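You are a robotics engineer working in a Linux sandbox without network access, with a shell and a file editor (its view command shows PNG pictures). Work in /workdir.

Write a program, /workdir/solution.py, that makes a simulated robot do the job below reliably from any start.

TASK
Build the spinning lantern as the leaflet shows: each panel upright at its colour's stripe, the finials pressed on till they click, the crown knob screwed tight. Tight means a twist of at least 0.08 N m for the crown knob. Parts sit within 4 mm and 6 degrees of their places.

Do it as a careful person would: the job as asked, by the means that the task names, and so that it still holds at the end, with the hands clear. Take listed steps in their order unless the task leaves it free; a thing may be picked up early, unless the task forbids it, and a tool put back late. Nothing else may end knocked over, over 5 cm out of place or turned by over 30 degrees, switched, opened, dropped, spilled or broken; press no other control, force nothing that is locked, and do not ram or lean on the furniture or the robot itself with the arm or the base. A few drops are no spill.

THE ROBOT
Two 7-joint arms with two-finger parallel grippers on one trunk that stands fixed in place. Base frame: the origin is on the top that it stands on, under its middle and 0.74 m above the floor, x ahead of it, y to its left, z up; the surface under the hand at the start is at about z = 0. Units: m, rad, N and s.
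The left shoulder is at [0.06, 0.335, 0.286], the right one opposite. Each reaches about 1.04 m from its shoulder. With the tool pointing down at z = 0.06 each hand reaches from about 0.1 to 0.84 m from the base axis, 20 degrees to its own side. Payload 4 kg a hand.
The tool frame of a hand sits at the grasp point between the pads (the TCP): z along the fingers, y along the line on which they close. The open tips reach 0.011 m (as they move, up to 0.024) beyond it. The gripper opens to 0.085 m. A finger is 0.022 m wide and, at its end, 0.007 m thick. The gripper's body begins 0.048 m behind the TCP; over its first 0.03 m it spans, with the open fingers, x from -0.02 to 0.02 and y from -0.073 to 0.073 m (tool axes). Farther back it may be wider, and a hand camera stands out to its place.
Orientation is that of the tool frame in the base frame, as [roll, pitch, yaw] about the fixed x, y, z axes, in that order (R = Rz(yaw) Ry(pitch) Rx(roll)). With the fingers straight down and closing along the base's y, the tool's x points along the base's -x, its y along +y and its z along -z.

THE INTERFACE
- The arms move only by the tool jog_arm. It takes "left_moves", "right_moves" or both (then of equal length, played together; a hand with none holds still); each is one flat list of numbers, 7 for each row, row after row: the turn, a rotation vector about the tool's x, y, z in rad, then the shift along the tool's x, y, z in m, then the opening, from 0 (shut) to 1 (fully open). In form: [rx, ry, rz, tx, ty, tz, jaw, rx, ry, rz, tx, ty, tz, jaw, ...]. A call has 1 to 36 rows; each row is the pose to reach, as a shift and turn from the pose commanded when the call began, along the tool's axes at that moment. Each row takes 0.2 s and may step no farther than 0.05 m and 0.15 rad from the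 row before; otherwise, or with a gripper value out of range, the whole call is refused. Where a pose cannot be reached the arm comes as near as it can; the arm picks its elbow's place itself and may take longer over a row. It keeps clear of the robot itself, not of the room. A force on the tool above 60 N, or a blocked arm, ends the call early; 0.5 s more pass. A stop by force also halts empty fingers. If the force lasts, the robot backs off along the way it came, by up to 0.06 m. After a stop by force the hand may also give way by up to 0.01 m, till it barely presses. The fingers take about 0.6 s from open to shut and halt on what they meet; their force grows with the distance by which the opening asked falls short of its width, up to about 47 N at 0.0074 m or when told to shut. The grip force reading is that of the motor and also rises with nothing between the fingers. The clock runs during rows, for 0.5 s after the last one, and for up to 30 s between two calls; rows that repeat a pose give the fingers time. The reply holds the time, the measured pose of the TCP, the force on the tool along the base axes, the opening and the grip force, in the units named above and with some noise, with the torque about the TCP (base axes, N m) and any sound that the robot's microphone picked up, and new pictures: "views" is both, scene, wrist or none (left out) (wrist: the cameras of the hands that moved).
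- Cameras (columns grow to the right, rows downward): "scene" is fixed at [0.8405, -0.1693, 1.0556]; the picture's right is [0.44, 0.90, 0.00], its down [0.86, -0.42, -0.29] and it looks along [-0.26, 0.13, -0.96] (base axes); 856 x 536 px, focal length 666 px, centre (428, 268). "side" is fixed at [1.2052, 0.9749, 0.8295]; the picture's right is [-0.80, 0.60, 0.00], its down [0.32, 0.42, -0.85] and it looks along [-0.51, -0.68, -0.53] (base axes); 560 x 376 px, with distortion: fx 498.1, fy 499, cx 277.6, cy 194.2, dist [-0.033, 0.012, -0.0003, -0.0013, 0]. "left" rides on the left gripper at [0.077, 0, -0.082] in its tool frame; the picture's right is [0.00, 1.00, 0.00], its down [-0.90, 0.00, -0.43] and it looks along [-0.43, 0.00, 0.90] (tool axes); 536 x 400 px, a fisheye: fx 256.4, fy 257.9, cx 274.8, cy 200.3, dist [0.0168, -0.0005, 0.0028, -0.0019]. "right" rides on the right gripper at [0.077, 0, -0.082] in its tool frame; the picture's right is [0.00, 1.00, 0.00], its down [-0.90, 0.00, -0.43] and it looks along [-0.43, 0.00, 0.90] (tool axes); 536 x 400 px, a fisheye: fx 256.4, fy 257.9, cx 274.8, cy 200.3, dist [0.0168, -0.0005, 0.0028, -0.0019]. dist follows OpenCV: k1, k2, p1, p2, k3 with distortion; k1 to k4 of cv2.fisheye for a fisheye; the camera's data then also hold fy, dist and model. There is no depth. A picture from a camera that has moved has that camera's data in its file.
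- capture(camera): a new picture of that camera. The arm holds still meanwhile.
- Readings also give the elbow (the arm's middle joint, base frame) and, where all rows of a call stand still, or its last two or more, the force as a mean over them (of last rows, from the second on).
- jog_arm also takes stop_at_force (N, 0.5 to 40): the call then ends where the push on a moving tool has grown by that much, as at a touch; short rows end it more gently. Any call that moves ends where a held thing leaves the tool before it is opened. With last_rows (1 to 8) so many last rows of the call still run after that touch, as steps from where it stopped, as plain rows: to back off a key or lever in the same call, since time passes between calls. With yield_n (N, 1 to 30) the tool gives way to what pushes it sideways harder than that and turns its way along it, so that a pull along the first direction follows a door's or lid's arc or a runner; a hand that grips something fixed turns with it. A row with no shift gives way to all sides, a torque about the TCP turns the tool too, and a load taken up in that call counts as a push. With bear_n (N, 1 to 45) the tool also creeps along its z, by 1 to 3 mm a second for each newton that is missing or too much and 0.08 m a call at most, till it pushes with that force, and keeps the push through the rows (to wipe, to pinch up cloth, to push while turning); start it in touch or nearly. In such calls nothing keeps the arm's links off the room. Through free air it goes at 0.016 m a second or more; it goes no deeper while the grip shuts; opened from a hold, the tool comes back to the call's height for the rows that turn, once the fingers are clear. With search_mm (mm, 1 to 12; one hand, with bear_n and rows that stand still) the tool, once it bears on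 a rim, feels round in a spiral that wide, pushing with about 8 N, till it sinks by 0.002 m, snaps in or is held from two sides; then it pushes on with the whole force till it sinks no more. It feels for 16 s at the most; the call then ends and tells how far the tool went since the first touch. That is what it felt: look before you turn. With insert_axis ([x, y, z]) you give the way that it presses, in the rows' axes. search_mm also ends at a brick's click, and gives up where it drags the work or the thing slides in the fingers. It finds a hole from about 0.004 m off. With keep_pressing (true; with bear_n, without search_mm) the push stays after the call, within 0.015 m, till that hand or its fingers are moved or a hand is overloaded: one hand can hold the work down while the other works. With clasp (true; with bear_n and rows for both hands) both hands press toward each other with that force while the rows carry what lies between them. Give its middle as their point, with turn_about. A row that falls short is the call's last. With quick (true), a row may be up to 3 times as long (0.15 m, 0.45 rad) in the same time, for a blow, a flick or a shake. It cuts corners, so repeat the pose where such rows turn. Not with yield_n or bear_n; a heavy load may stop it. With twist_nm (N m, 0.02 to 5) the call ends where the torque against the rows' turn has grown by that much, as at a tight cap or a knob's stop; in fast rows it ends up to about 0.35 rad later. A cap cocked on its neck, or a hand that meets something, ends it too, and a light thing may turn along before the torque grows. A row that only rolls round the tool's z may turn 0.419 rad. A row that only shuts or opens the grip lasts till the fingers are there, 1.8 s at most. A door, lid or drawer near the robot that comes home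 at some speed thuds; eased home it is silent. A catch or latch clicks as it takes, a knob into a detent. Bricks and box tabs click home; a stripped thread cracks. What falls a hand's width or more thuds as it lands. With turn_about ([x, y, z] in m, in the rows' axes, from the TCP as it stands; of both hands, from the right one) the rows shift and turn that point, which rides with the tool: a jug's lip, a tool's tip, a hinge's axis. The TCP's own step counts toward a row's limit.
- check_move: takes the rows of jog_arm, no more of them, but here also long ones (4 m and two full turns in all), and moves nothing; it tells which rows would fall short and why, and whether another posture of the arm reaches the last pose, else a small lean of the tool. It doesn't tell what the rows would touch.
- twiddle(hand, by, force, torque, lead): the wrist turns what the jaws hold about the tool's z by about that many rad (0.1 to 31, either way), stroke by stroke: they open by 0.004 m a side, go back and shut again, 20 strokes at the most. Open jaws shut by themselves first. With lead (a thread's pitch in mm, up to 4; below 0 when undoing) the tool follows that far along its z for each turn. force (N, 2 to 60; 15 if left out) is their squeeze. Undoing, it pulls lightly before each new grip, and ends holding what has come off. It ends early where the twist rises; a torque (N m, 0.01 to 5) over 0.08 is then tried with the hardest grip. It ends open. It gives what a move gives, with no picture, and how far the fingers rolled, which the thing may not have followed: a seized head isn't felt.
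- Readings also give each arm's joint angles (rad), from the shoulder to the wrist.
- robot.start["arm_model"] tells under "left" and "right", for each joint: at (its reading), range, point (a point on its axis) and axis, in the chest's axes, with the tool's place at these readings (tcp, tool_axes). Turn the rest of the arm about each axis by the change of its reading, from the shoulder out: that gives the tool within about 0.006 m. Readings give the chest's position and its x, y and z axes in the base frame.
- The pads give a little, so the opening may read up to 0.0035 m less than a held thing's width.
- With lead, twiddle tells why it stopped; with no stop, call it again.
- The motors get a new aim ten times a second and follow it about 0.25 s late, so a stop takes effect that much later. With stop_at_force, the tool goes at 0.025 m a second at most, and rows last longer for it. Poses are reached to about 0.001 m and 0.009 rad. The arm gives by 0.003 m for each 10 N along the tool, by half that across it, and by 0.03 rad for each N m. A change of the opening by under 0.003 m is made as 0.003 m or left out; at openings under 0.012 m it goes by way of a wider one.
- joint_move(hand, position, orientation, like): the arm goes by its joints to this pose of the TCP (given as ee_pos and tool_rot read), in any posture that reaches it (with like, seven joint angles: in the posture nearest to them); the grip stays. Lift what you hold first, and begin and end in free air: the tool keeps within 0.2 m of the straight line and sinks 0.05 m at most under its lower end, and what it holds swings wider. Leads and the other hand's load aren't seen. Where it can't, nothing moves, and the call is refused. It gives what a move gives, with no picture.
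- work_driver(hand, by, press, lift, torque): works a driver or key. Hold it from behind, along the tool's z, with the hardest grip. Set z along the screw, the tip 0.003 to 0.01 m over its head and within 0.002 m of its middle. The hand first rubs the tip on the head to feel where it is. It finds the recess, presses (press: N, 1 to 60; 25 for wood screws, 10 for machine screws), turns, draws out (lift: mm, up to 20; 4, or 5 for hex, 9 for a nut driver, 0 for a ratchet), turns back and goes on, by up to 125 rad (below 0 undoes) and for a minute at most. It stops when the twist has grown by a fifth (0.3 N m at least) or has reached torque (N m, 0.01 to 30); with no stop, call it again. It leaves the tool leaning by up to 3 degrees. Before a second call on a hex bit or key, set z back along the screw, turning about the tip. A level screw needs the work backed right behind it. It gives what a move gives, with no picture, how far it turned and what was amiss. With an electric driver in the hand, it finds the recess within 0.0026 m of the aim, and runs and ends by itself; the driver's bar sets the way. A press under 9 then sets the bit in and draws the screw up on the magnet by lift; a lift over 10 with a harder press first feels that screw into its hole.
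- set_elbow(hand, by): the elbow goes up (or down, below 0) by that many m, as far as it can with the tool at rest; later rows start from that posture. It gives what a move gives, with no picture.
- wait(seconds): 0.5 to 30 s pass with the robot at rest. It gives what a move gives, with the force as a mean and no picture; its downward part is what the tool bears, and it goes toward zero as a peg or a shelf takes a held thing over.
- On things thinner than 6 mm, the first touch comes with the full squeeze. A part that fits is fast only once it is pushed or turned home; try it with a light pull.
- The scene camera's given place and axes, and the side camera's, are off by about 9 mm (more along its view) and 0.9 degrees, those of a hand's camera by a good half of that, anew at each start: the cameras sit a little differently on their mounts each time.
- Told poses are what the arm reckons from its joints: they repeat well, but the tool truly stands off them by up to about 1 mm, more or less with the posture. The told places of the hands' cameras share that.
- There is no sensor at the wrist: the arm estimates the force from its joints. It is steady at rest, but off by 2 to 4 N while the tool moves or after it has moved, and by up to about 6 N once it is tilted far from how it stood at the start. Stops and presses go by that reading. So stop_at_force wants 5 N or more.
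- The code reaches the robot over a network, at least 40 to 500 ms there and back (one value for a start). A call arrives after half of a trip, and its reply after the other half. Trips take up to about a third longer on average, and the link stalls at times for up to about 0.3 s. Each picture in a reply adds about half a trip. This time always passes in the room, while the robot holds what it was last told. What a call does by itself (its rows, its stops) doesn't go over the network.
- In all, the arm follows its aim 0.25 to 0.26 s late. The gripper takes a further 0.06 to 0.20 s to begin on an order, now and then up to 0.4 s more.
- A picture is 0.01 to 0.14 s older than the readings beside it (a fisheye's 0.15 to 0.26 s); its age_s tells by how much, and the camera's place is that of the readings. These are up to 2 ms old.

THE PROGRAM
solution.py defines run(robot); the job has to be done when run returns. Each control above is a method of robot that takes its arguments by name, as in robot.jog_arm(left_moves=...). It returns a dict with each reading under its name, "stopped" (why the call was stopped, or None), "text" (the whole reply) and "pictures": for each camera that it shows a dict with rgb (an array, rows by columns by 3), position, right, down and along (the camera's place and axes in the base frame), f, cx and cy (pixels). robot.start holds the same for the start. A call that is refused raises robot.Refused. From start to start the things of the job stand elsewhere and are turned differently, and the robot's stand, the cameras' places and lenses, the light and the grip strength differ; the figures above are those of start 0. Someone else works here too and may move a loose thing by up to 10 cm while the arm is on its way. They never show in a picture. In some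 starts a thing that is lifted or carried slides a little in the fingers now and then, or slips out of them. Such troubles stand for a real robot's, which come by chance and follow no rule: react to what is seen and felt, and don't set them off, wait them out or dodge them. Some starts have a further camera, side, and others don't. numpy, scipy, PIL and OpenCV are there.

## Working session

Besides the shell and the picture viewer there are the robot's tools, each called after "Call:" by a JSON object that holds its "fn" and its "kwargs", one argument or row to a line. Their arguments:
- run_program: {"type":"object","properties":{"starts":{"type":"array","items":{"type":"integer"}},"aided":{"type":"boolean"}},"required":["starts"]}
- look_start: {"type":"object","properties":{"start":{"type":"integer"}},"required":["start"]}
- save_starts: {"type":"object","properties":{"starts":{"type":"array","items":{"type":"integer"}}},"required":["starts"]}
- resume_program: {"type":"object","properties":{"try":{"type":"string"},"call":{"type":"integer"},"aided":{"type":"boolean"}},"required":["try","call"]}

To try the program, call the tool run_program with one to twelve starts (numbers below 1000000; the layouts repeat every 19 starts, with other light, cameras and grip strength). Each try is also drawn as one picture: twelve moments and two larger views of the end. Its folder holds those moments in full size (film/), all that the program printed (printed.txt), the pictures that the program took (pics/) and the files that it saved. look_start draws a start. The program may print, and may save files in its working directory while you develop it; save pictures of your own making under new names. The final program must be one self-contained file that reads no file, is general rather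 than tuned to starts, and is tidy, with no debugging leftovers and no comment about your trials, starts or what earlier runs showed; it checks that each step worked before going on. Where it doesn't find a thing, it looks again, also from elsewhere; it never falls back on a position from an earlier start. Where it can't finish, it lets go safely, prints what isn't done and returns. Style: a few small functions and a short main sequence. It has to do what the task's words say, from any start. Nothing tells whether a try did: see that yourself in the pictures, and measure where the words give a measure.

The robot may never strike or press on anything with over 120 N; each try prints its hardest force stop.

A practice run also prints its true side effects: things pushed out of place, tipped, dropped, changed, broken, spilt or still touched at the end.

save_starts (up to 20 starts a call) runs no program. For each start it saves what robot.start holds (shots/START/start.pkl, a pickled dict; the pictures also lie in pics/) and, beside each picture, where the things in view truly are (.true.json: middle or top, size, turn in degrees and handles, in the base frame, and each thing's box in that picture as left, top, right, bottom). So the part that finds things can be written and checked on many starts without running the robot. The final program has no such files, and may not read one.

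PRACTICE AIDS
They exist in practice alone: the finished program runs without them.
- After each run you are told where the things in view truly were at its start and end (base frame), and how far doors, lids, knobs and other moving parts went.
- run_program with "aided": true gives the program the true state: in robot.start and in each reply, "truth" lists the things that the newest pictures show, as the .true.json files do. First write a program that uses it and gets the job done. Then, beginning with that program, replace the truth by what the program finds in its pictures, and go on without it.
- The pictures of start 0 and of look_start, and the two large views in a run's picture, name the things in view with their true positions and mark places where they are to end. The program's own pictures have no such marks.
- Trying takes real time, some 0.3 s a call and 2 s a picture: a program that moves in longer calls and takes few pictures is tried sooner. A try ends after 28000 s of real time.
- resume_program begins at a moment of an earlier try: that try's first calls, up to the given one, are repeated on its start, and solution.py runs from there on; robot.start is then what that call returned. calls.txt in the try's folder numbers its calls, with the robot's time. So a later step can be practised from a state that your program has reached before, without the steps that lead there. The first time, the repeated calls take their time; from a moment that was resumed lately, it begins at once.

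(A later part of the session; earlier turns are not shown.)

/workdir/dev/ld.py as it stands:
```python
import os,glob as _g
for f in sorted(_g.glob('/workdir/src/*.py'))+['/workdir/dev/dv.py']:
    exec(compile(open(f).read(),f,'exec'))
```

```bash
cd /workdir; cat src/f_plan.py src/g_job.py; cat dev/dbg.py dev/build.sh dev/resume.sh
```

```text
# ---------------------------------------------------------------- planning a grip

PAD = 11 * MM  # half a finger's width
PINCH = 8 * MM  # from the finger tips to the middle of the grip
PLAY = 16 * MM  # by which the fingers open wider than a part
CROWDING = {2 * MM: 8, 4 * MM: 1.5, 8 * MM: 0.5, 14 * MM: 0.15}  # the cost of coming so near to another thing
CARRY = 0.17  # the height at which a part passes over all others
ROCK = 18 * DEG  # from this tilt a finial or the knob rocks onto its foot by itself


class Plan:
    """Which arm takes a thing, its hand's pose in the thing's frame, and the thing's pose at the goal."""

    def __init__(self, cost, arm, thing, grip, goal):
        self.cost, self.arm, self.thing, self.grip, self.goal = cost, arm, thing, grip, goal


class Rating:
    """Rates a hand's pose by the strain on the arm and by how near the open hand comes to other things."""

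    def __init__(self, bench, thing, carry):
        self.reliefs, self.carry = [(bench.relief(margin, thing), cost) for margin, cost in CROWDING.items()], carry
        self.body = np.vstack([HAND_SKIN, skin(fingers(thing.part.width + PLAY), 4 * MM)])
        self.headroom = np.where(np.arange(len(self.body)) < len(HAND_SKIN), 20 * MM, -0.5 * MM)

    def __call__(self, arm, pose, grip):
        hand = pose @ grip
        strain = max(arm.strain(hand), arm.strain(raised(hand, max(0, self.carry - pose[2, 3]))))
        if strain > 20:
            return strain + 10
        points = apply(hand, self.body)
        spots, heights = cells(points), points[:, 2] - self.headroom
        return strain + 3 * abs(hand[2, 1]) + sum(cost for relief, cost in self.reliefs if np.any(relief[spots] > heights))


def crossing(arm, thing):
    """The cost of reaching over to the other arm's side."""
    return np.interp(thing.pose[1, 3] * arm.side, (-0.45, -0.3, 0, 0.1), (10, 2, 0.2, 0))


def grip_pose(part, yaw, lean, aside):
    """The hand's pose in the part's frame, leaning about the line on which the fingers close."""
    tips = shift(aside, 0, part.tips + PAD * abs(np.sin(lean))) @ shift(x=-PINCH * np.sin(lean))
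    return turn(z=yaw) @ tips @ turn(y=lean) @ DOWN @ shift(z=-finger_reach(part.width))


def grip_sets(part):
    """Lists of grips that differ in their yaw alone, each with its cost and those yaws."""
    flat = part in PANELS.values()
    yaws = np.array([90, 270] if flat else range(0, 360, 90 if part is POST else 15)) * DEG
    for lean in (0,) if part is KNOB else (0, 10, -10, 20, -20, 30, -30, 40, -40):
        for aside in (0, 20 * MM, -20 * MM) if flat else (0,):
            yield (lean / 30) ** 2 * (1.3 if lean > 0 else 1) + 15 * abs(aside), yaws, [grip_pose(part, yaw, lean * DEG, aside) for yaw in yaws]


def plan_carry(bench, thing, goal):
    """The easiest way to bring a standing thing to the goal, or to a pose that looks the same."""
    rate, period, plans = Rating(bench, thing, CARRY), thing.part.period, []
    for arm in bench.arms:
        for cost, yaws, grips in grip_sets(thing.part):
            cost += crossing(arm, thing)
            if not plans or cost < min(plan.cost for plan in plans):
                take, put = (np.array([rate(arm, pose, grip) for grip in grips]) for pose in (thing.pose, goal))
                turns = yaws - yaws[:, None]
                costs = take[:, None] + put + (1000 * np.abs(wrap(turns, period)) if period else 0)
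                first, last = np.unravel_index(costs.argmin(), costs.shape)
                plans.append(Plan(cost + costs.min(), arm, thing, grips[first], goal @ turn(z=turns[first, last])))
    return min(plans, key=lambda plan: plan.cost)


def belly_down(pose):
    """A round part's pose, turned about its axis so that its x points up."""
    return pose @ turn(z=np.arctan2(pose[2, 1], pose[2, 0]))


def lying_grips(part, tilts):
    """Grips on a lying part, in its belly-down frame, with the wrist tilted toward its tip and the fingers clear of its foot."""
    for tilt in np.array(tilts) * DEG:
        up = PAD * abs(np.sin(tilt)) - 7 * MM
        corner = (2 * MM - (part.width / 2 + up + PAD * np.sin(tilt)) * np.sin(ROCK)) / np.cos(ROCK) if tilt > 0 else -3 * MM
        for flip in (0, np.pi):
            yield shift(up, 0, corner + PAD * np.cos(tilt)) @ turn(y=np.pi / 2 - tilt) @ DOWN @ turn(z=flip) @ shift(z=-finger_reach(part.width))


def free_spots(bench, thing):
    """Level places for a small part: on the tray, else where it lies."""
    spots = [] if bench.tray is None else apply(bench.tray, [(x, y, BOARD) for x in (-0.07, -0.03, 0.01, 0.05) for y in (0.09, 0.14, 0.19)])
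    relief = bench.relief(36 * MM, thing)
    return [shift(*spot) for spot in spots if relief[cells(spot[None])] < BOARD + MM] or [shift(*thing.middle[:2], thing.skin[:, 2].min())]


def plan_stand(bench, thing):
    """The easiest way to set a lying finial or knob on its foot, or else to lay it down where that can be done."""
    part, rate, plans = thing.part, Rating(bench, thing, 0.05), []
    thing.pose, spots = belly_down(thing.pose), free_spots(bench, thing)
    tipped = shift(x=-part.width / 2) @ turn(y=-ROCK) @ shift(x=part.width / 2)
    standing = [spot @ turn(z=yaw * DEG) @ tipped for spot in spots for yaw in range(0, 360, 30)]
    lying = [spot @ shift(z=part.width / 2) @ turn(z=-np.pi / 2) @ turn(y=-np.pi / 2) for spot in spots]
    for cost, tilts, goals in ((0, (22, 30, 38, 46), standing), (2.5, (0, -15, -30), lying)):
        takes = [(cost + crossing(arm, thing) + rate(arm, thing.pose, grip), arm, grip) for arm in bench.arms for grip in lying_grips(part, tilts)]
        for take, arm, grip in sorted(takes, key=lambda take: take[0])[:4]:
            plans += [Plan(take + rate(arm, goal, grip), arm, thing, grip, goal) for goal in goals]
    return min(plans, key=lambda plan: plan.cost)


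# ---------------------------------------------------------------- picking

class Slip(Exception):
    """A part has left the fingers."""


def screened(bench, arm, view, thing):
    """The view, with all that may hide the thing marked as such."""
    others = [other for other in bench.built + bench.loose if other is not thing and np.linalg.norm(other.middle - thing.middle) < 0.17]
    view.blockers = [(fingers(arm.gap), view.tool)] + [(other.part.solids, other.pose) for other in others if other.part is not PLINTH]
    if arm.load:
        view.blockers.append((arm.load.part.solids, view.tool @ arm.load.pose))
    return view


def is_lying(thing):
    return tilt_of(thing.pose) > 1


def sight(bench, arm, thing):
    """Looks whether a loose thing is still there, and refines its pose."""
    part, view = thing.part, screened(bench, arm, arm.snap(), thing)
    found = refit([view], part, thing.pose, rise=0.5)
    note_fit('sight', view, part, thing.pose, found)  #DBG
    if found.support < 0.5 or found.count < 20:
        return False
    both = refit([view] + thing.views, part, found.pose, (3, 2, 2), rise=0.5)
    note_fit('both', view, part, thing.pose, both)  #DBG
    still = np.linalg.norm(Thing(part, both.pose).middle - Thing(part, found.pose).middle) < 4 * MM and both.support > 0.5
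    pose, thing.views = (both.pose, thing.views + [view]) if still else (found.pose, [view])
    if not part.period:
        pose = belly_down(pose) if is_lying(thing) else pose @ turn(z=yaw_of(inv(pose) @ thing.pose))
    thing.pose = rested(part, pose)
    return True


def grab(bench, plan):
    """Grips the thing as planned and lifts it a little; tells whether the hand has it."""
    arm, thing, part = plan.arm, plan.thing, plan.thing.part
    hand = thing.pose @ plan.grip
    back = unit(UP - hand[2, 1] * hand[:3, 1])
    clear = shift(*back * (thing.skin[:, 2].max() - apply(hand, skin(fingers(part.width)))[:, 2].min() + 14 * MM)) @ hand
    arm.move(clear)
    arm.feel((hand, 5 * MM))
    if arm.pose[2, 3] - hand[2, 3] < 2.5 * MM:
        arm.grip(part.width - 4 * MM if part is DRUM else 0)
        if arm.holds(part):
            # The fingers centre and square the part, but only across the line on which they close.
            error = to_six(inv(arm.pose) @ hand) * (1, 0, 1, 0, 1, 0)
            arm.move(shift(*back * 0.03) @ hand, step=0.012)
            if arm.holds(part):
                arm.load = Thing(part, from_six(error) @ inv(plan.grip))
                bench.loose.remove(thing)
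                return True
    arm.grip(part.width + PLAY)
    arm.move(clear, step=0.02)
    return False


def let_go(arm):
    """Opens the fingers and draws them up off the part."""
    part = arm.load.part
    rise = apply(arm.pose, arm.load.skin)[:, 2].max() - apply(arm.pose, skin(fingers(part.width)))[:, 2].min() + 25 * MM
    arm.load = None
    arm.grip(max(part.width + 11 * MM, 14 * MM))
    arm.move(raised(arm.aim, rise), step=0.02)


def set_down(bench, plan):
    """Sets the held finial or knob down at the plan's goal."""
    arm, part = plan.arm, plan.thing.part
    hand = plan.goal @ inv(arm.load.pose)
    bench.travel(arm, raised(hand, 0.02))
    if not arm.holds(part):
        raise Slip
    arm.move(raised(hand, 8 * MM))
    arm.feel((raised(hand, -4 * MM), 1.5 * MM), force=6)
    log('   stood at %.1f' % ((arm.pose - hand)[2, 3] * 1e3))  #DBG
    let_go(arm)
    foot = apply(plan.goal, (-part.width / 2, 0, 0)) + unit(plan.goal[:3, 0] * (1, 1, 0)) * part.width / 2
    bench.loose.append(Thing(part, plan.goal if tilt_of(plan.goal) > 1 else shift(*foot)))


def pick(bench, part, goal):
    """Takes a part of the kind in the way that suits the goal, standing it up first if it lies; gives the plan."""
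    for _ in range(10):
        if not any(thing.part is part for thing in bench.loose):
            bench.look_for(part)
        things = [thing for thing in bench.loose if thing.part is part]
        plans = [plan_carry(bench, thing, goal) for thing in things if not is_lying(thing)] or [plan_stand(bench, thing) for thing in things]
        if not plans:
            raise Trouble(f"no {part.name} was found")
        plan = min(plans, key=lambda plan: plan.cost)
        arm, thing = plan.arm, plan.thing
        log('PICK', part.name, arm.name, 'cost %.2f' % plan.cost, 'grip', s6(plan.grip), 'at', s6(thing.pose), 'goal', s6(plan.goal))  #DBG
        arm.opening = min(part.width + PLAY, WIDEST)
        bench.travel(arm, raised(thing.pose @ plan.grip, 0.045 if is_lying(thing) else part.size[2] - part.tips + 0.03))
        if not sight(bench, arm, thing):
            bench.loose.remove(thing)
            bench.look_for(part, thing.middle)
        elif grab(bench, plan):
            if not is_lying(thing):
                return plan
            set_down(bench, plan)
    raise Trouble(f"the {part.name} could not be picked up")


# ---------------------------------------------------------------- placing

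class Seat:
    """A part's place on the plinth. entry is how far above it the part meets what guides it: the hosts, or else the plinth."""

    def __init__(self, part, pose, entry, hosts=()):
        self.part, self.pose, self.entry, self.hosts, self.thing = part, pose, entry * MM, hosts, None


def check_load(arm, view):
    """Refines the pose of the part in the fingers."""
    load = arm.load
    view.blockers = [(fingers(arm.gap), view.tool)]
    pads = view.tool @ shift(z=finger_reach(arm.gap) - PINCH)
    found = fit([view], load.part.solids, view.tool @ load.pose, (1.5, 0.4, 1.5, 0.4, 2, 0.4), frame=pads)
    note_fit('load', view, load.part, view.tool @ load.pose, found)  #DBG
    log('   in hand change', s6(inv(pads) @ found.pose @ inv(view.tool @ load.pose) @ pads))  #DBG
    if found.support > 0.35:
        load.pose = inv(view.tool) @ found.pose


def check_plinth(bench, arm, view):
    """Refines the plinth's pose, and with it that of all that is built on it."""
    plinth = bench.plinth
    level = shift(*plinth.pose[:2, 3]) @ turn(z=yaw_of(plinth.pose))
    found = fit([screened(bench, arm, view, plinth)], PLINTH.solids, level, (2, 2, 0.2, 0.03, 0.03, 1.5))
    note_fit('plinth', view, PLINTH, plinth.pose, found)  #DBG
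    if found.support > 0.45 and found.count > 60:
        change = found.pose @ inv(plinth.pose)
        for thing in bench.built:
            thing.pose = change @ thing.pose


def host_offset(bench, arm, view, seat):
    """How far the tops of the seat's hosts stand off their places."""
    offsets = []
    for host in seat.hosts:
        thing, top = host.thing, (0, 0, host.part.size[2])
        found = fit([screened(bench, arm, view, thing)], thing.part.solids, thing.pose, (0.8, 0.8, 0.3, 0.7, 0.7, 2), (6, 4, 3, 2, 2))
        note_fit('host', view, thing.part, thing.pose, found)  #DBG
        if found.support > 0.4 and found.count > 15:
            thing.pose = found.pose
        offsets.append(apply(thing.pose, top) - apply(bench.plinth.pose @ host.pose, top))
    log('   offsets', (np.array(offsets) * 1e3).round(1).tolist())  #DBG
    return np.mean(offsets, axis=0) * (1, 1, 0) if offsets else np.zeros(3)


def lower(arm, seat, home, offset):
    """Lowers the part into its seat, feeling round for the way in if need be; gives how high it then stands over the seat."""
    mouth = shift(*offset) @ raised(home, seat.entry)
    arm.move(shift(*offset) @ raised(home, arm.aim[2, 3] - home[2, 3]), raised(mouth, 14 * MM), raised(mouth, 6 * MM), step=0.03)
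    for attempt in range(3):
        arm.feel((raised(mouth, -6 * MM), 2 * MM), (raised(home, 5 * MM), 5 * MM), (raised(home, -7 * MM), 2 * MM))
        height = arm.pose[2, 3] - home[2, 3]
        log('   height %.1f' % (height * 1e3), 'lateral', (arm.pose - home)[:2, 3] * 1e3)  #DBG
        if height < (seat.entry + 2 * MM if seat.part is KNOB else 3 * MM) or attempt == 2 or not arm.holds(seat.part):
            return height
        arm.play([arm.aim] * 3, bear_n=10, search_mm=3, insert_axis=(-UP @ arm.aim[:3, :3]).tolist())
        mouth, home = (shift(*(arm.pose - pose)[:2, 3]) @ pose for pose in (mouth, home))


def press(arm, forces):
    """Presses down, harder each time, till it clicks; tells whether it did."""
    inward = unit((arm.shoulder - arm.aim[:3, 3]) * (1, 1, 0))
    for force in forces:
        arm.feel((shift(*(0.15 * inward - UP) * 0.04) @ arm.aim, 2.5 * MM), force=force)
        if "snap" in arm.heard:
            return True
    return False


def click_finial(bench, arm, seat):
    arm.heard = ""
    arm.grip(0)
    tip = apply(seat.thing.pose, (0, 0, FINIAL.size[2]))
    hand = shift(*(tip - apply(arm.aim, (0, 0, finger_reach(0))))) @ arm.aim
    arm.move(raised(hand, 8 * MM))
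    arm.feel((raised(hand, -6 * MM), 2 * MM))
    log('   tip at %.1f' % ((arm.pose - hand)[2, 3] * 1e3))  #DBG
    press(arm, (16, 24, 32, 40))
    arm.move(raised(hand, 4 * MM))
    arm.feel((raised(hand, -6 * MM), 2 * MM))
    log('   tip now at %.1f' % ((arm.pose - hand)[2, 3] * 1e3))  #DBG
    arm.opening = 0.03
    arm.move(raised(hand, 25 * MM))


def screw_knob(bench, arm):
    for _ in range(4):
        arm.read(bench.robot.twiddle(hand=arm.name, by=31, force=30, torque=0.13, lead=1))
        arm.aim, arm.opening = arm.pose, arm.gap
        st(arm, 'twiddle', True)  #DBG
        if arm.reply["stopped"]:
            break


def place(bench, plan, seat):
    """Sets the held part into its seat and lets go."""
    arm, part = plan.arm, seat.part
    spot = inv(bench.plinth.pose) @ plan.goal
    hand = plan.goal @ plan.grip
    bench.travel(arm, shift(*unit(hand[:3, 0] * (1, 1, 0)) * -0.035) @ raised(hand, seat.entry + 0.02))
    if not arm.holds(part):
        raise Slip
    view = arm.snap()
    check_load(arm, view)
    check_plinth(bench, arm, view)
    offset = host_offset(bench, arm, view, seat)
    goal = bench.plinth.pose @ spot
    arm.heard = ""
    lower(arm, seat, goal @ inv(arm.load.pose), offset)
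    if not arm.holds(part):
        raise Slip
    if part is KNOB:
        screw_knob(bench, arm)
    seat.thing = Thing(part, shift(*offset * (part in (FINIAL, KNOB))) @ goal)
    bench.built.append(seat.thing)
    let_go(arm)
    if part is FINIAL:
        click_finial(bench, arm, seat)
    view = screened(bench, arm, arm.snap(), seat.thing)
    found = fit([view], part.solids, seat.thing.pose, (1.5, 1.5, 1.5, 1.5, 1.5, 2))
    note_fit('placed', view, part, seat.thing.pose, found)  #DBG


def mount(bench, seat):
    """Fetches a part for the seat and fits it, taking it up again if it slips out on the way."""
    save_state(bench, seat)  #DBG
    for _ in range(4):
        try:
            return place(bench, pick(bench, seat.part, bench.plinth.pose @ seat.pose), seat)
        except Slip:
            arm = next(arm for arm in bench.arms if arm.load)
            log('SLIP', seat.part.name, s6(arm.pose))  #DBG
            arm.load, arm.opening = None, WIDEST
            bench.look_for(seat.part, arm.pose[:3, 3])
    raise Trouble(f"the {seat.part.name} keeps slipping out of the fingers")


# ---------------------------------------------------------------- the leaflet

def leaflet(bench):
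    """The seats in the leaflet's order; of like parts, the one farthest from the left shoulder comes first."""
    corners = sorted(CORNERS, key=lambda corner: -np.linalg.norm(apply(bench.plinth.pose, np.r_[corner, 0] * MM) - bench.arms[1].shoulder))
    lights = [Seat(LIGHT, shift(x * MM, 0, 18 * MM), 8) for x in (28, -28)]
    spindle = Seat(SPINDLE, shift(z=8.5 * MM), 17.5)
    drum = Seat(DRUM, shift(z=71 * MM), 56.5, [spindle])
    vane = Seat(VANE, shift(z=111 * MM), 16.5, [drum])
    posts = [Seat(POST, shift(x * MM, y * MM, 10 * MM), 16) for x, y in corners]
    panels = [Seat(part, STRIPES[tint] @ shift(55 * MM, 0, 26 * MM), 110.5, [post for post in posts if post.pose[:3, 3] @ STRIPES[tint][:3, 0] > 0])
              for tint, part in PANELS.items()]
    roof = Seat(ROOF, shift(z=136.3 * MM), 16, posts)
    finials = [Seat(FINIAL, raised(post.pose, 132.5 * MM), 10, [post]) for post in posts]
    return [*lights, spindle, drum, vane, *posts, *panels, roof, *finials, Seat(KNOB, shift(z=156.3 * MM), 10, [roof])]


def build(bench):
    try:
        if bench.plinth is None:
            bench.survey()
            bench.seats = leaflet(bench)
        for seat in bench.seats:
            if seat.thing is None:
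                mount(bench, seat)
    except Trouble as trouble:
        print("Not done:", trouble)
    for arm in bench.arms:
        bench.travel(arm, arm.rest)


def run(robot):
    build(Bench(robot))


import pickle
def A(*a): return np.array(a,float)
def s6(p): 
    s=to_six(p); return '[%.1f %.1f %.1f | %.1f %.1f %.1f]'%(*(s[:3]*1e3),*(s[3:]/DEG))
np.set_printoptions(precision=4,suppress=True,linewidth=200)
NV=[0]
def keep(H,view):
    NV[0]+=1; view.n=NV[0]
    log('  view',NV[0],H.name)
    with open('views.pkl','ab') as f:
        pickle.dump(dict(n=NV[0],rgb=view.rgb.astype(np.uint8),focal=view.focal,centre=view.centre,fisheye=view.fisheye,tool=view.tool,camera=H.camera,gap=H.gap,hand=H.name),f)
def note_fit(label,view,part,pose,found,blockers=None):
    log('  fit',label,part.name,'v%d'%view.n,'sup %.2f/%d'%(found.support,found.count),'d',s6(inv(pose)@found.pose),'at',s6(found.pose))
    with open('fits.pkl','ab') as f:
        pickle.dump(dict(label=label,n=view.n,part=part.name,start=pose,pose=found.pose,support=found.support,blockers=[([(s.points,s.tint) for s in b],w) for b,w in view.blockers]),f)
def log(*a):
    with open('log.txt','a') as f: print(*a,file=f)
def st(H,label='',full=False):
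    new={k:v for k,v in H.reply.items() if not k.startswith(('left','right','chest')) and k not in('stopped','text','time','pictures','truth') and v}
    q=H.reply[H.name+'_joint angles']; why=H.reply['stopped'] or ''
    if 'as much as was asked' in why: why='TOUCH '+why[11:17]
    log('   ',H.name[0],'#%d'%CALLS[0],label,'t',H.reply['time'],'p',H.pose[:3,3],'err',s6(inv(H.aim)@H.pose),'gap',H.gap,H.reply[H.name+'_gripper_force'],'F',H.force,'q6 %.1f q7 %.1f ey %.2f'%(q[5],q[6],H.reply[H.name+'_elbow'][1]),why[:200],new or '')
    if full: log('      TEXT',' | '.join(l for l in H.reply['text'].split('\n') if not l.startswith(('left_','right_','chest','time')))[:700], H.reply[H.name+'_moment'])
CALLS=[0]
class Counted:
    def __init__(s,r): s.r=r; s.start=r.start; s.Refused=r.Refused
    def __getattr__(s,n):
        f=getattr(s.r,n)
        def g(**k):
            CALLS[0]+=1; return f(**k)
        return g
import io,base64,zlib,traceback,time
ALLP={p.name:p for p in [PLINTH,*KIT]}
def flat(bench):
    T={id(t):i for i,t in enumerate(bench.loose+bench.built)}
    return dict(calls=CALLS[0],nv=NV[0],things=[(t.part.name,t.pose) for t in bench.loose+bench.built],nloose=len(bench.loose),ground=bench.ground.astype(np.float16),tray=bench.tray,
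        arms=[dict(camera=a.camera,aim=a.aim,opening=a.opening) for a in bench.arms],seats=[(s.pose,T.get(id(s.thing))) for s in bench.seats])
def save_state(bench,seat):
    i=bench.seats.index(seat); log('STEP',i,seat.part.name,'call',CALLS[0],'cpu %.0f'%time.process_time(),'wall %.0f'%(time.time()-T0))
    open('state%02d.pkz'%i,'wb').write(zlib.compress(pickle.dumps(flat(bench))))
def restore(bench,d):
    CALLS[0]=d['calls']; NV[0]=d['nv']; T=[Thing(ALLP[n],p) for n,p in d['things']]
    bench.loose,bench.built=T[:d['nloose']],T[d['nloose']:]; bench.plinth=bench.built[0]; bench.ground=d['ground'].astype(np.float32); bench.tray=d['tray']
    for a,e in zip(bench.arms,d['arms']): a.__dict__.update(e)
    bench.seats=leaflet(bench)
    for s in bench.seats:
        for p,i in d['seats']:
            if i is not None and T[i].part is s.part and np.linalg.norm((p-s.pose)[:3,3])<.005: s.thing=T[i]
RESUME=None
T0=time.time()
def run(robot):
    bench=Bench(Counted(robot))
    if RESUME: restore(bench,pickle.loads(zlib.decompress(base64.b64decode(RESUME))))
    try: build(bench)
    except Exception:
        log(traceback.format_exc()); print(traceback.format_exc()[-400:])
    log('END wall %.0f'%(time.time()-T0))
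#!/bin/bash
# usage: build.sh [extra files appended]
cd /workdir && cat src/*.py "$@" > solution.py && python3 -m py_compile solution.py && wc -l solution.py
#!/bin/bash
# usage: resume.sh run_dir step [extra]  -> builds solution.py that resumes there, prints the call number
cd /workdir; f=$(printf "%s/state%02d.pkz" $1 $2); echo "RESUME='$(base64 -w0 $f)'" > /tmp/res.py; dev/build.sh dev/dbg.py /tmp/res.py $3; grep "^STEP $2 " $1/log.txt
```

```bash
cd /workdir; for k in 20 27 28 29 32; do echo "== $k"; cut -c1-330 runs/008_start$k/log.txt | grep -v '^  view' | sed -n '1,22p' | grep -n -i -E 'stop|block|short|robot|Trouble|calib' | head -6; done; echo; cut -c1-400 runs/008_start20/log.txt | head -50
```

```text
== 20
14:calibrated right [540.6 107.7 0.0 | 0.0 0.0 -57.5] 0.9765906281854168 [1.0 0.7 -3.3 | 0.3 -0.2 -0.7]
18:    r #25 play2  t 49.0 p [ 0.4603 -0.4237  0.3299] err [0.0 -0.0 0.0 | 0.0 0.0 0.0] gap 0.0848 0.1 F [ 0.3  3.4 -3.6] q6 1.4 q7 0.3 ey -0.36 stopped in row 2 (right hand): the arm was blocked (hand on something outside); the commanded pose is now the measured one {'stops so far': 1, 'stopped in row 2 (right hand)': 'the arm was
19:    r #26 play2  t 50.4 p [ 0.4608 -0.4237  0.3495] err [0.5 0.0 0.4 | 0.8 0.1 0.2] gap 0.0844 0.1 F [-0.3  3.7 -3.5] q6 1.4 q7 0.3 ey -0.36  {'stops so far': 1}
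20:    r #27 play3  t 51.8 p [ 0.4595 -0.4284  0.3345] err [0.0 0.0 0.0 | -0.0 -0.0 -0.0] gap 0.0835 0.0 F [ 2.5 39.7 24.7] q6 1.4 q7 0.2 ey -0.35  {'stops so far': 1}
21:      TEXT right joints allow a turn about the tool's z of: [4.363, -2.793] | stops so far: 1 [-3.13, 0.57, -0.37]
22:    r #28 play2  t 53.6 p [ 0.4573 -0.4249  0.3409] err [0.0 0.0 0.0 | -0.0 -0.0 -0.0] gap 0.0848 0.1 F [-1.3 -0.3 -0.5] q6 1.4 q7 0.3 ey -0.35 stopped in row 2 (right hand): the arm was blocked (hand on something outside); the commanded pose is now the measured one {'stops so far': 2, 'stopped in row 2 (right hand)': 'the arm w
== 27
13:calibrated right [513.1 112.4 0.0 | 0.0 0.0 -86.4] 0.97698151195978 [-1.8 -0.2 -3.2 | -0.5 -0.1 0.0]
17:    r #24 play2  t 40.2 p [ 0.4601 -0.4243  0.3315] err [-0.0 0.0 0.0 | -0.0 -0.0 0.0] gap 0.0845 0.0 F [-0.6  3.7  0. ] q6 1.4 q7 0.4 ey -0.34 stopped in row 2 (right hand): the arm was blocked (hand on something outside); the commanded pose is now the measured one {'stops so far': 1, 'stopped in row 2 (right hand)': 'the arm w
18:    r #25 play2  t 41.3 p [ 0.4597 -0.424   0.3499] err [-0.5 -0.2 1.6 | 0.7 0.0 0.1] gap 0.0838 0.1 F [ 0.1  4.8 -1.5] q6 1.4 q7 0.4 ey -0.34  {'stops so far': 1}
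19:    r #26 play3  t 42.7 p [ 0.4601 -0.4288  0.3348] err [0.0 0.0 0.0 | 0.0 -0.0 0.0] gap 0.0826 0.0 F [ 0.5 41.8 23. ] q6 1.4 q7 0.3 ey -0.33  {'stops so far': 1}
20:      TEXT right joints allow a turn about the tool's z of: [4.363, -2.793] | stops so far: 1 [-3.3, 0.29, -0.58]
21:    r #27 play2  t 43.8 p [ 0.4589 -0.4276  0.3407] err [0.0 -0.0 0.0 | -0.0 0.0 -0.0] gap 0.0797 0.1 F [ 0.4 34.3 -1.1] q6 1.4 q7 0.4 ey -0.34  {'stops so far': 1}
== 28
13:calibrated right [503.7 75.2 0.0 | 0.0 0.0 -83.7] 0.9658873576882945 [-0.6 0.7 3.1 | -0.2 0.2 0.2]
17:    r #24 play2  t 36.1 p [ 0.4596 -0.4246  0.3308] err [-0.0 0.0 0.0 | -0.0 -0.0 -0.0] gap 0.0844 0.1 F [-1.   5.1 -1.1] q6 1.4 q7 0.3 ey -0.35 stopped in row 2 (right hand): the arm was blocked (forearm on something outside); the commanded pose is now the measured one {'stops so far': 1, 'stopped in row 2 (right hand)': 'the a
18:    r #25 play2  t 37.1 p [ 0.4595 -0.4242  0.3498] err [-0.1 -0.3 1.0 | 1.0 0.0 0.3] gap 0.084 0.0 F [ 0.3  5.7 -3.3] q6 1.4 q7 0.3 ey -0.35  {'stops so far': 1}
19:    r #26 play3  t 38.3 p [ 0.4588 -0.4286  0.3321] err [0.0 0.0 -0.0 | 0.0 -0.0 -0.0] gap 0.0821 0.0 F [ 0.  41.8 21.5] q6 1.4 q7 0.3 ey -0.34  {'stops so far': 1}
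20:      TEXT right joints allow a turn about the tool's z of: [4.363, -2.793] | stops so far: 1 [-3.17, 0.52, -0.32]
21:    r #27 play2  t 39.3 p [ 0.4576 -0.4274  0.3386] err [0.0 -0.0 0.0 | 0.0 0.0 0.0] gap 0.079 0.1 F [ 0.6 36.  -3.3] q6 1.4 q7 0.3 ey -0.35  {'stops so far': 1}
== 29
13:calibrated right [551.7 108.1 0.0 | 0.0 0.0 -82.1] 0.9592964914464011 [-0.7 3.5 14.8 | -0.5 0.5 -0.9]
17:    r #24 play2  t 36.5 p [ 0.4595 -0.4236  0.331 ] err [0.0 0.0 0.0 | 0.0 0.0 0.0] gap 0.0848 0.0 F [-0.8  2.3 -2. ] q6 1.4 q7 0.3 ey -0.35 stopped in row 2 (right hand): the arm was blocked (forearm on something outside); the commanded pose is now the measured one {'stops so far': 1, 'stopped in row 2 (right hand)': 'the arm w
18:    r #25 play2  t 37.6 p [ 0.4599 -0.4235  0.35  ] err [0.4 -0.0 1.0 | 0.8 0.1 0.3] gap 0.0845 0.0 F [-0.7  3.6 -3.4] q6 1.4 q7 0.3 ey -0.35  {'stops so far': 1}
19:    r #26 play3  t 38.8 p [ 0.459  -0.4281  0.3347] err [0.0 -0.0 0.0 | 0.0 0.0 0.0] gap 0.0832 0.1 F [-0.6 41.4 25. ] q6 1.4 q7 0.2 ey -0.35  {'stops so far': 1}
20:      TEXT right joints allow a turn about the tool's z of: [4.363, -2.793] | stops so far: 1 [-3.3, 0.16, -0.33]
21:    r #27 play2  t 40.3 p [ 0.4572 -0.4245  0.3408] err [-0.0 0.0 -0.0 | -0.0 0.0 0.0] gap 0.0848 0.0 F [-1.1  2.3 -1.7] q6 1.4 q7 0.3 ey -0.35 stopped in row 2 (right hand): the arm was blocked (hand on something outside); the commanded pose is now the measured one {'stops so far': 2, 'stopped in row 2 (right hand)': 'the arm w
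== 32
13:calibrated right [567.1 110.9 0.0 | 0.0 0.0 165.2] 0.9512436597881279 [-3.3 -3.7 0.8 | -0.3 0.3 0.6]
17:    r #24 play2  t 35.4 p [ 0.4594 -0.4237  0.3303] err [0.0 0.0 0.0 | 0.0 0.0 0.0] gap 0.0848 0.0 F [-2.2  1.9  0.2] q6 1.4 q7 0.3 ey -0.35 stopped in row 2 (right hand): the arm was blocked (hand on something outside); the commanded pose is now the measured one {'stops so far': 1, 'stopped in row 2 (right hand)': 'the arm was 
18:    r #25 play2  t 36.3 p [ 0.4595 -0.4237  0.3495] err [0.1 0.0 0.8 | 0.7 0.1 0.1] gap 0.0844 0.1 F [-1.3  4.5 -2. ] q6 1.4 q7 0.3 ey -0.35  {'stops so far': 1}
19:    r #26 play3  t 37.5 p [ 0.4588 -0.4282  0.3352] err [-0.0 0.0 0.0 | -0.0 -0.0 0.0] gap 0.0832 0.0 F [-2.1 41.1 24.4] q6 1.4 q7 0.2 ey -0.35  {'stops so far': 1}
20:      TEXT right joints allow a turn about the tool's z of: [4.363, -2.793] | stops so far: 1 [-3.41, 0.09, -0.21]
21:    r #27 play2  t 38.9 p [ 0.4566 -0.4252  0.341 ] err [-0.0 0.0 -0.0 | 0.0 -0.0 0.0] gap 0.0848 0.1 F [-1.7  3.2 -1.5] q6 1.4 q7 0.3 ey -0.35 stopped in row 2 (right hand): the arm was blocked (hand on something outside); the commanded pose is now the measured one {'stops so far': 2, 'stopped in row 2 (right hand)': 'the arm w

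    r #1 play11  t 4.1 p [ 0.4696 -0.4007  0.3001] err [-0.4 -0.7 -0.1 | 0.0 0.1 0.2] gap 0.0852 0.0 F [2.1 0.2 0.1] q6 1.3 q7 2.2 ey -0.39  
    l #2 play36  t 12.1 p [0.4726 0.3974 0.2998] err [-0.3 0.7 0.2 | 0.0 0.1 0.1] gap 0.0852 0.1 F [ 0.  -1.1 -0.1] q6 1.3 q7 1.9 ey 0.34  
    l #3 play4  t 13.8 p [0.4704 0.4001 0.2998] err [-0.3 -0.3 0.2 | 0.1 0.1 -0.1] gap 0.0852 0.0 F [-1.1 -0.6  0.7] q6 1.3 q7 2.3 ey 0.35  
    r #4 play13  t 17.4 p [0.5309 0.1003 0.2588] err [1.1 -0.2 1.2 | 0.3 -0.1 0.0] gap 0.0852 0.0 F [ 1.3 -1.  -1.4] q6 1.7 q7 1.8 ey -0.14  
  view 1 right
    r #6 play11  t 20.9 p [0.5292 0.0802 0.2211] err [0.0 0.7 -1.1 | 0.0 0.5 0.2] gap 0.0852 0.1 F [ 2.1  0.  -0.8] q6 1.4 q7 0.6 ey -0.15  
  view 2 right
    r #8 play11  t 24.5 p [0.4928 0.1007 0.2006] err [0.8 -0.7 -0.6 | 0.2 0.2 -0.1] gap 0.0852 0.1 F [ 0.9 -2.6 -0.5] q6 1.3 q7 -0.8 ey -0.12  
  view 3 right
    r #10 play4  t 26.5 p [0.4919 0.1003 0.1101] err [-0.1 -0.3 -0.1 | -0.0 0.0 -0.2] gap 0.0852 0.1 F [ 1.8 -1.8  0.5] q6 1.1 q7 -0.8 ey -0.10  
  view 4 right
    r #12 play3  t 28.6 p [0.4923 0.0997 0.2007] err [0.3 0.3 -0.7 | -0.0 0.1 -0.2] gap 0.0852 0.0 F [ 1.  -0.4 -2.4] q6 1.4 q7 -0.8 ey -0.12  
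    r #13 play12  t 31.9 p [0.5303 0.1198 0.2202] err [0.1 -0.0 -0.2 | 0.1 0.0 0.2] gap 0.0852 0.0 F [ 1.4  0.5 -1.3] q6 1.6 q7 -2.1 ey -0.08  
  view 5 right
    r #15 play12  t 36.0 p [ 0.6408 -0.1203  0.2199] err [0.8 0.3 0.1 | 0.0 -0.2 -0.1] gap 0.0852 0.1 F [-0.5 -1.8  0.8] q6 1.4 q7 -0.3 ey -0.23  
  view 6 right
    r #17 play5  t 38.3 p [ 0.5006 -0.1199  0.2197] err [0.6 -0.1 0.3 | 0.1 0.1 -0.0] gap 0.0852 0.1 F [ 2.7 -0.4 -1. ] q6 1.2 q7 -0.4 ey -0.25  
  view 7 right
    r #19 play6  t 41.1 p [ 0.4998 -0.3204  0.2199] err [-0.2 0.4 0.1 | 0.1 0.0 0.1] gap 0.0852 0.0 F [ 1.2 -1.  -0.9] q6 1.1 q7 0.0 ey -0.33  
  view 8 right
    r #21 play5  t 43.4 p [ 0.6401 -0.3196  0.2197] err [0.1 -0.4 0.3 | 0.1 -0.1 0.0] gap 0.0852 0.0 F [ 1.3 -0.8  0.1] q6 1.3 q7 0.0 ey -0.32  
  view 9 right
calibrated right [540.6 107.7 0.0 | 0.0 0.0 -57.5] 0.9765906281854168 [1.0 0.7 -3.3 | 0.3 -0.2 -0.7]
    r #23 play7  t 46.5 p [ 0.4615 -0.4254  0.318 ] err [-0.0 0.0 0.0 | 0.0 0.0 -0.0] gap 0.0816 0.1 F [18.1 28.3 -5.2] q6 1.4 q7 0.3 ey -0.36  
      TEXT right joints allow a turn about the tool's z of: [4.363, -2.793] [-0.32, 0.71, 0.76]
    r #24 play2  t 47.6 p [ 0.4564 -0.4251  0.3305] err [-5.2 -0.2 7.5 | 1.1 -0.6 0.4] gap 0.0808 0.1 F [  9.5  28.4 -16.1] q6 1.4 q7 0.4 ey -0.36  
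    r #25 play2  t 49.0 p [ 0.4603 -0.4237  0.3299] err [0.0 -0.0 0.0 | 0.0 0.0 0.0] gap 0.0848 0.1 F [ 0.3  3.4 -3.6] q6 1.4 q7 0.3 ey -0.36 stopped in row 2 (right hand): the arm was blocked (hand on something outside); the commanded pose is now the measured one {'stops so far': 1, 'stopped in row 2 (right hand)': 'the arm was blocked (hand on something outside); the commanded pose is now the me
    r #26 play2  t 50.4 p [ 0.4608 -0.4237  0.3495] err [0.5 0.0 0.4 | 0.8 0.1 0.2] gap 0.0844 0.1 F [-0.3  3.7 -3.5] q6 1.4 q7 0.3 ey -0.36  {'stops so far': 1}
    r #27 play3  t 51.8 p [ 0.4595 -0.4284  0.3345] err [0.0 0.0 0.0 | -0.0 -0.0 -0.0] gap 0.0835 0.0 F [ 2.5 39.7 24.7] q6 1.4 q7 0.2 ey -0.35  {'stops so far': 1}
      TEXT right joints allow a turn about the tool's z of: [4.363, -2.793] | stops so far: 1 [-3.13, 0.57, -0.37]
    r #28 play2  t 53.6 p [ 0.4573 -0.4249  0.3409] err [0.0 0.0 0.0 | -0.0 -0.0 -0.0] gap 0.0848 0.1 F [-1.3 -0.3 -0.5] q6 1.4 q7 0.3 ey -0.35 stopped in row 2 (right hand): the arm was blocked (hand on something outside); the commanded pose is now the measured one {'stops so far': 2, 'stopped in row 2 (right hand)': 'the arm was blocked (hand on something outside); the commanded pose is now the 
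    r #29 play2  t 54.9 p [ 0.4589 -0.4277  0.3328] err [0.0 -0.0 0.0 | 0.0 0.0 0.0] gap 0.0835 0.0 F [-0.1 41.5 22.4] q6 1.4 q7 0.3 ey -0.35  {'stops so far': 2}
      TEXT right joints allow a turn about the tool's z of: [4.363, -2.793] | stops so far: 2 [-3.42, 0.46, -0.4]
    r #30 play2  t 56.1 p [ 0.4578 -0.4262  0.3389] err [-0.0 0.0 0.0 | 0.0 -0.0 0.0] gap 0.0816 0.0 F [ 2.5 32.8 -1.5] q6 1.4 q7 0.3 ey -0.36  {'stops so far': 2}
      TEXT right joints allow a turn about the tool's z of: [4.363, -2.793] | stops so far: 2 [-0.73, 0.28, -0.32]
    r #31 play2  t 57.5 p [ 0.4624 -0.4244  0.3375] err [0.0 -0.0 0.0 | -0.0 0.0 -0.0] gap 0.0852 0.0 F [-0.2 -0.1 -0.4] q6 1.4 q7 0.3 ey -0.35 stopped in row 2 (right hand): the arm was blocked; the commanded pose is now the measured one {'stops so far': 3, 'stopped in row 2 (right hand)': 'the arm was blocked; the commanded pose is now the measured one'}
    r #32 play2  t 58.7 p [ 0.4623 -0.4236  0.3549] err [-0.3 -0.7 2.6 | 1.6 -0.5 -0.2] gap 0.0844 0.2 F [ 2.8  1.6 -3.9] q6 1.4 q7 0.3 ey -0.35  {'stops so far': 3}
    r #33 play3  t 60.2 p [ 0.4594 -0.4287  0.3351] err [-0.0 -0.0 0.0 | 0.0 -0.0 0.0] gap 0.0835 0.0 F [ 4.8 39.1 21.4] q6 1.4 q7 0.2 ey -0.35  {'stops so far': 3}
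      TEXT right joints allow a turn about the tool's z of: [4.363, -2.793] | stops so far: 3 [-3.17, 0.61, -0.39]
    r #34 play2  t 61.9 p [ 0.4576 -0.4253  0.3409] err [0.0 0.0 0.0 | 0.0 -0.0 -0.0] gap 0.0848 0.0 F [-1.   2.2 -2.7] q6 1.4 q7 0.3 ey -0.35 stopped in row 2 (right hand): the arm was blocked (hand on something outside); the commanded pose is now the measured one {'stops so far': 4, 'stopped in row 2 (right hand)': 'the arm was blocked (hand on something outside); the commanded pose is now the m
Traceback (most recent call last):
  File "solution.py", line 1193, in run
    try: build(bench)
         ~~~~~^^^^^^^
  File "solution.py", line 1133, in build
    bench.travel(arm, arm.rest)
    ~~~~~~~~~~~~^^^^^^^^^^^^^^^
  File "solution.py", line 668, in travel
    raise Trouble(f"the {arm.name} arm's way is blocked")
<run_path>.Trouble: the right arm's way is blocked
```

View /workdir/start0/pics/000_scene.png

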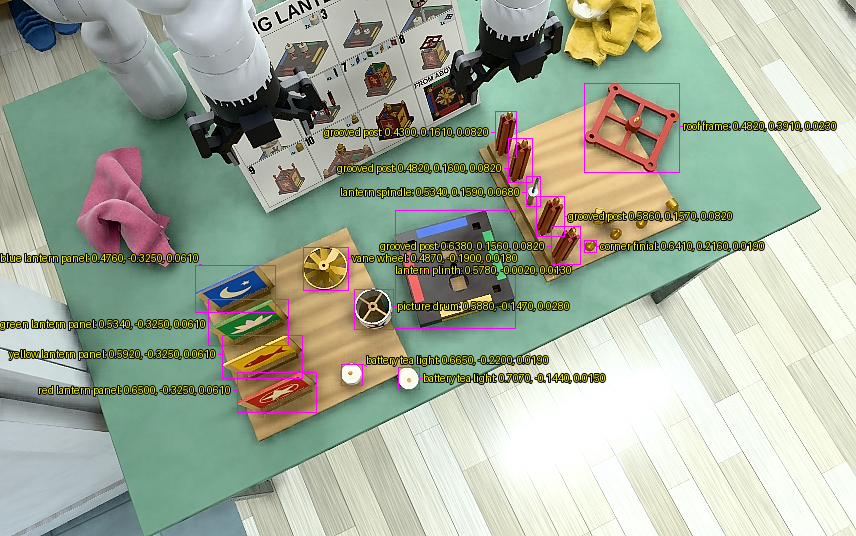

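```bash
cd /workdir; ls runs/008_start20 runs/008_start20/film runs/008_start20/pics | head -60; ls shots/1 shots/1/pics; cat dev/mont.py; cat dev/show.py
```

```text
runs/008_start20:
calls.txt
film
film.png
log.txt
pics
printed.txt
solution.py
views.pkl

runs/008_start20/film:
00_0s.png
01_12s.png
02_17s.png
03_24s.png
04_32s.png
05_38s.png
06_38s.png
07_43s.png
08_49s.png
09_55s.png
10_60s.png
11_62s.png

runs/008_start20/pics:
000_left.json
000_left.png
000_right.json
000_right.png
000_scene.json
000_scene.png
000_side.json
000_side.png
007_right.json
007_right.png
009_right.json
009_right.png
012_right.json
012_right.png
014_right.json
014_right.png
018_right.json
018_right.png
020_right.json
020_right.png
023_right.json
023_right.png
025_right.json
025_right.png
028_right.json
028_right.png
shots/1:
pics
start.pkl

shots/1/pics:
000_left.json
000_left.png
000_left.true.json
000_right.json
000_right.png
000_right.true.json
000_scene.json
000_scene.png
000_scene.true.json
000_side.json
000_side.png
000_side.true.json
import sys,cv2,numpy as np
# usage: mont.py out scale cols files...   (file may be path:x0,y0,x1,y1)
out,sc,cols=sys.argv[1],float(sys.argv[2]),int(sys.argv[3])
ims=[]
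for f in sys.argv[4:]:
    c=None
    if ':' in f: f,c=f.split(':'); c=[int(v) for v in c.split(',')]
    im=cv2.imread(f)
    if c: im=im[c[1]:c[3],c[0]:c[2]]
    im=cv2.resize(im,None,fx=sc,fy=sc,interpolation=cv2.INTER_CUBIC if sc>1 else cv2.INTER_AREA)
    cv2.putText(im,f.split('/')[-1][:-4],(3,14),0,0.5,(255,0,255),1)
    ims.append(im)
h=max(i.shape[0] for i in ims);w=max(i.shape[1] for i in ims)
rows=(len(ims)+cols-1)//cols
G=np.zeros((rows*h,cols*w,3),np.uint8)
for k,i in enumerate(ims): G[k//cols*h:k//cols*h+i.shape[0],k%cols*w:k%cols*w+i.shape[1]]=i
cv2.imwrite(out,G)
# usage: show.py size cols run:start:view[:label] ...   (label 'raw' = whole picture)
exec(open('/workdir/dev/ld.py').read())
size,cols=int(sys.argv[1]),int(sys.argv[2]); ims=[]; C={}
for a in sys.argv[3:]:
    r,k,n,*lab=a.split(':'); d=rundir(r+':'+k)
    if d not in C: C[d]=runviews(d),(stream(d+'/fits.pkl') if os.path.exists(d+'/fits.pkl') else [])
    V,F=C[d]; v=V[int(n)]
    if lab==['raw']:
        im=cv2.resize(v.rgb.astype(np.uint8)[:,:,::-1],(size,size*400//536),interpolation=cv2.INTER_AREA); cv2.putText(im,a,(3,14),0,.45,(255,0,255),1); ims.append(im); continue
    for f in F:
        if f['n']==int(n) and (not lab or f['label']==lab[0]):
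            v.blockers=blk(f); ims.append(overlay(v,[(PARTS[f['part']].solids,f['pose'])],size=size,pad=25,label=f"{k}:{n} {f['label']} {f['part']} {f['support']:.2f}"))
grid(ims,cols)
```

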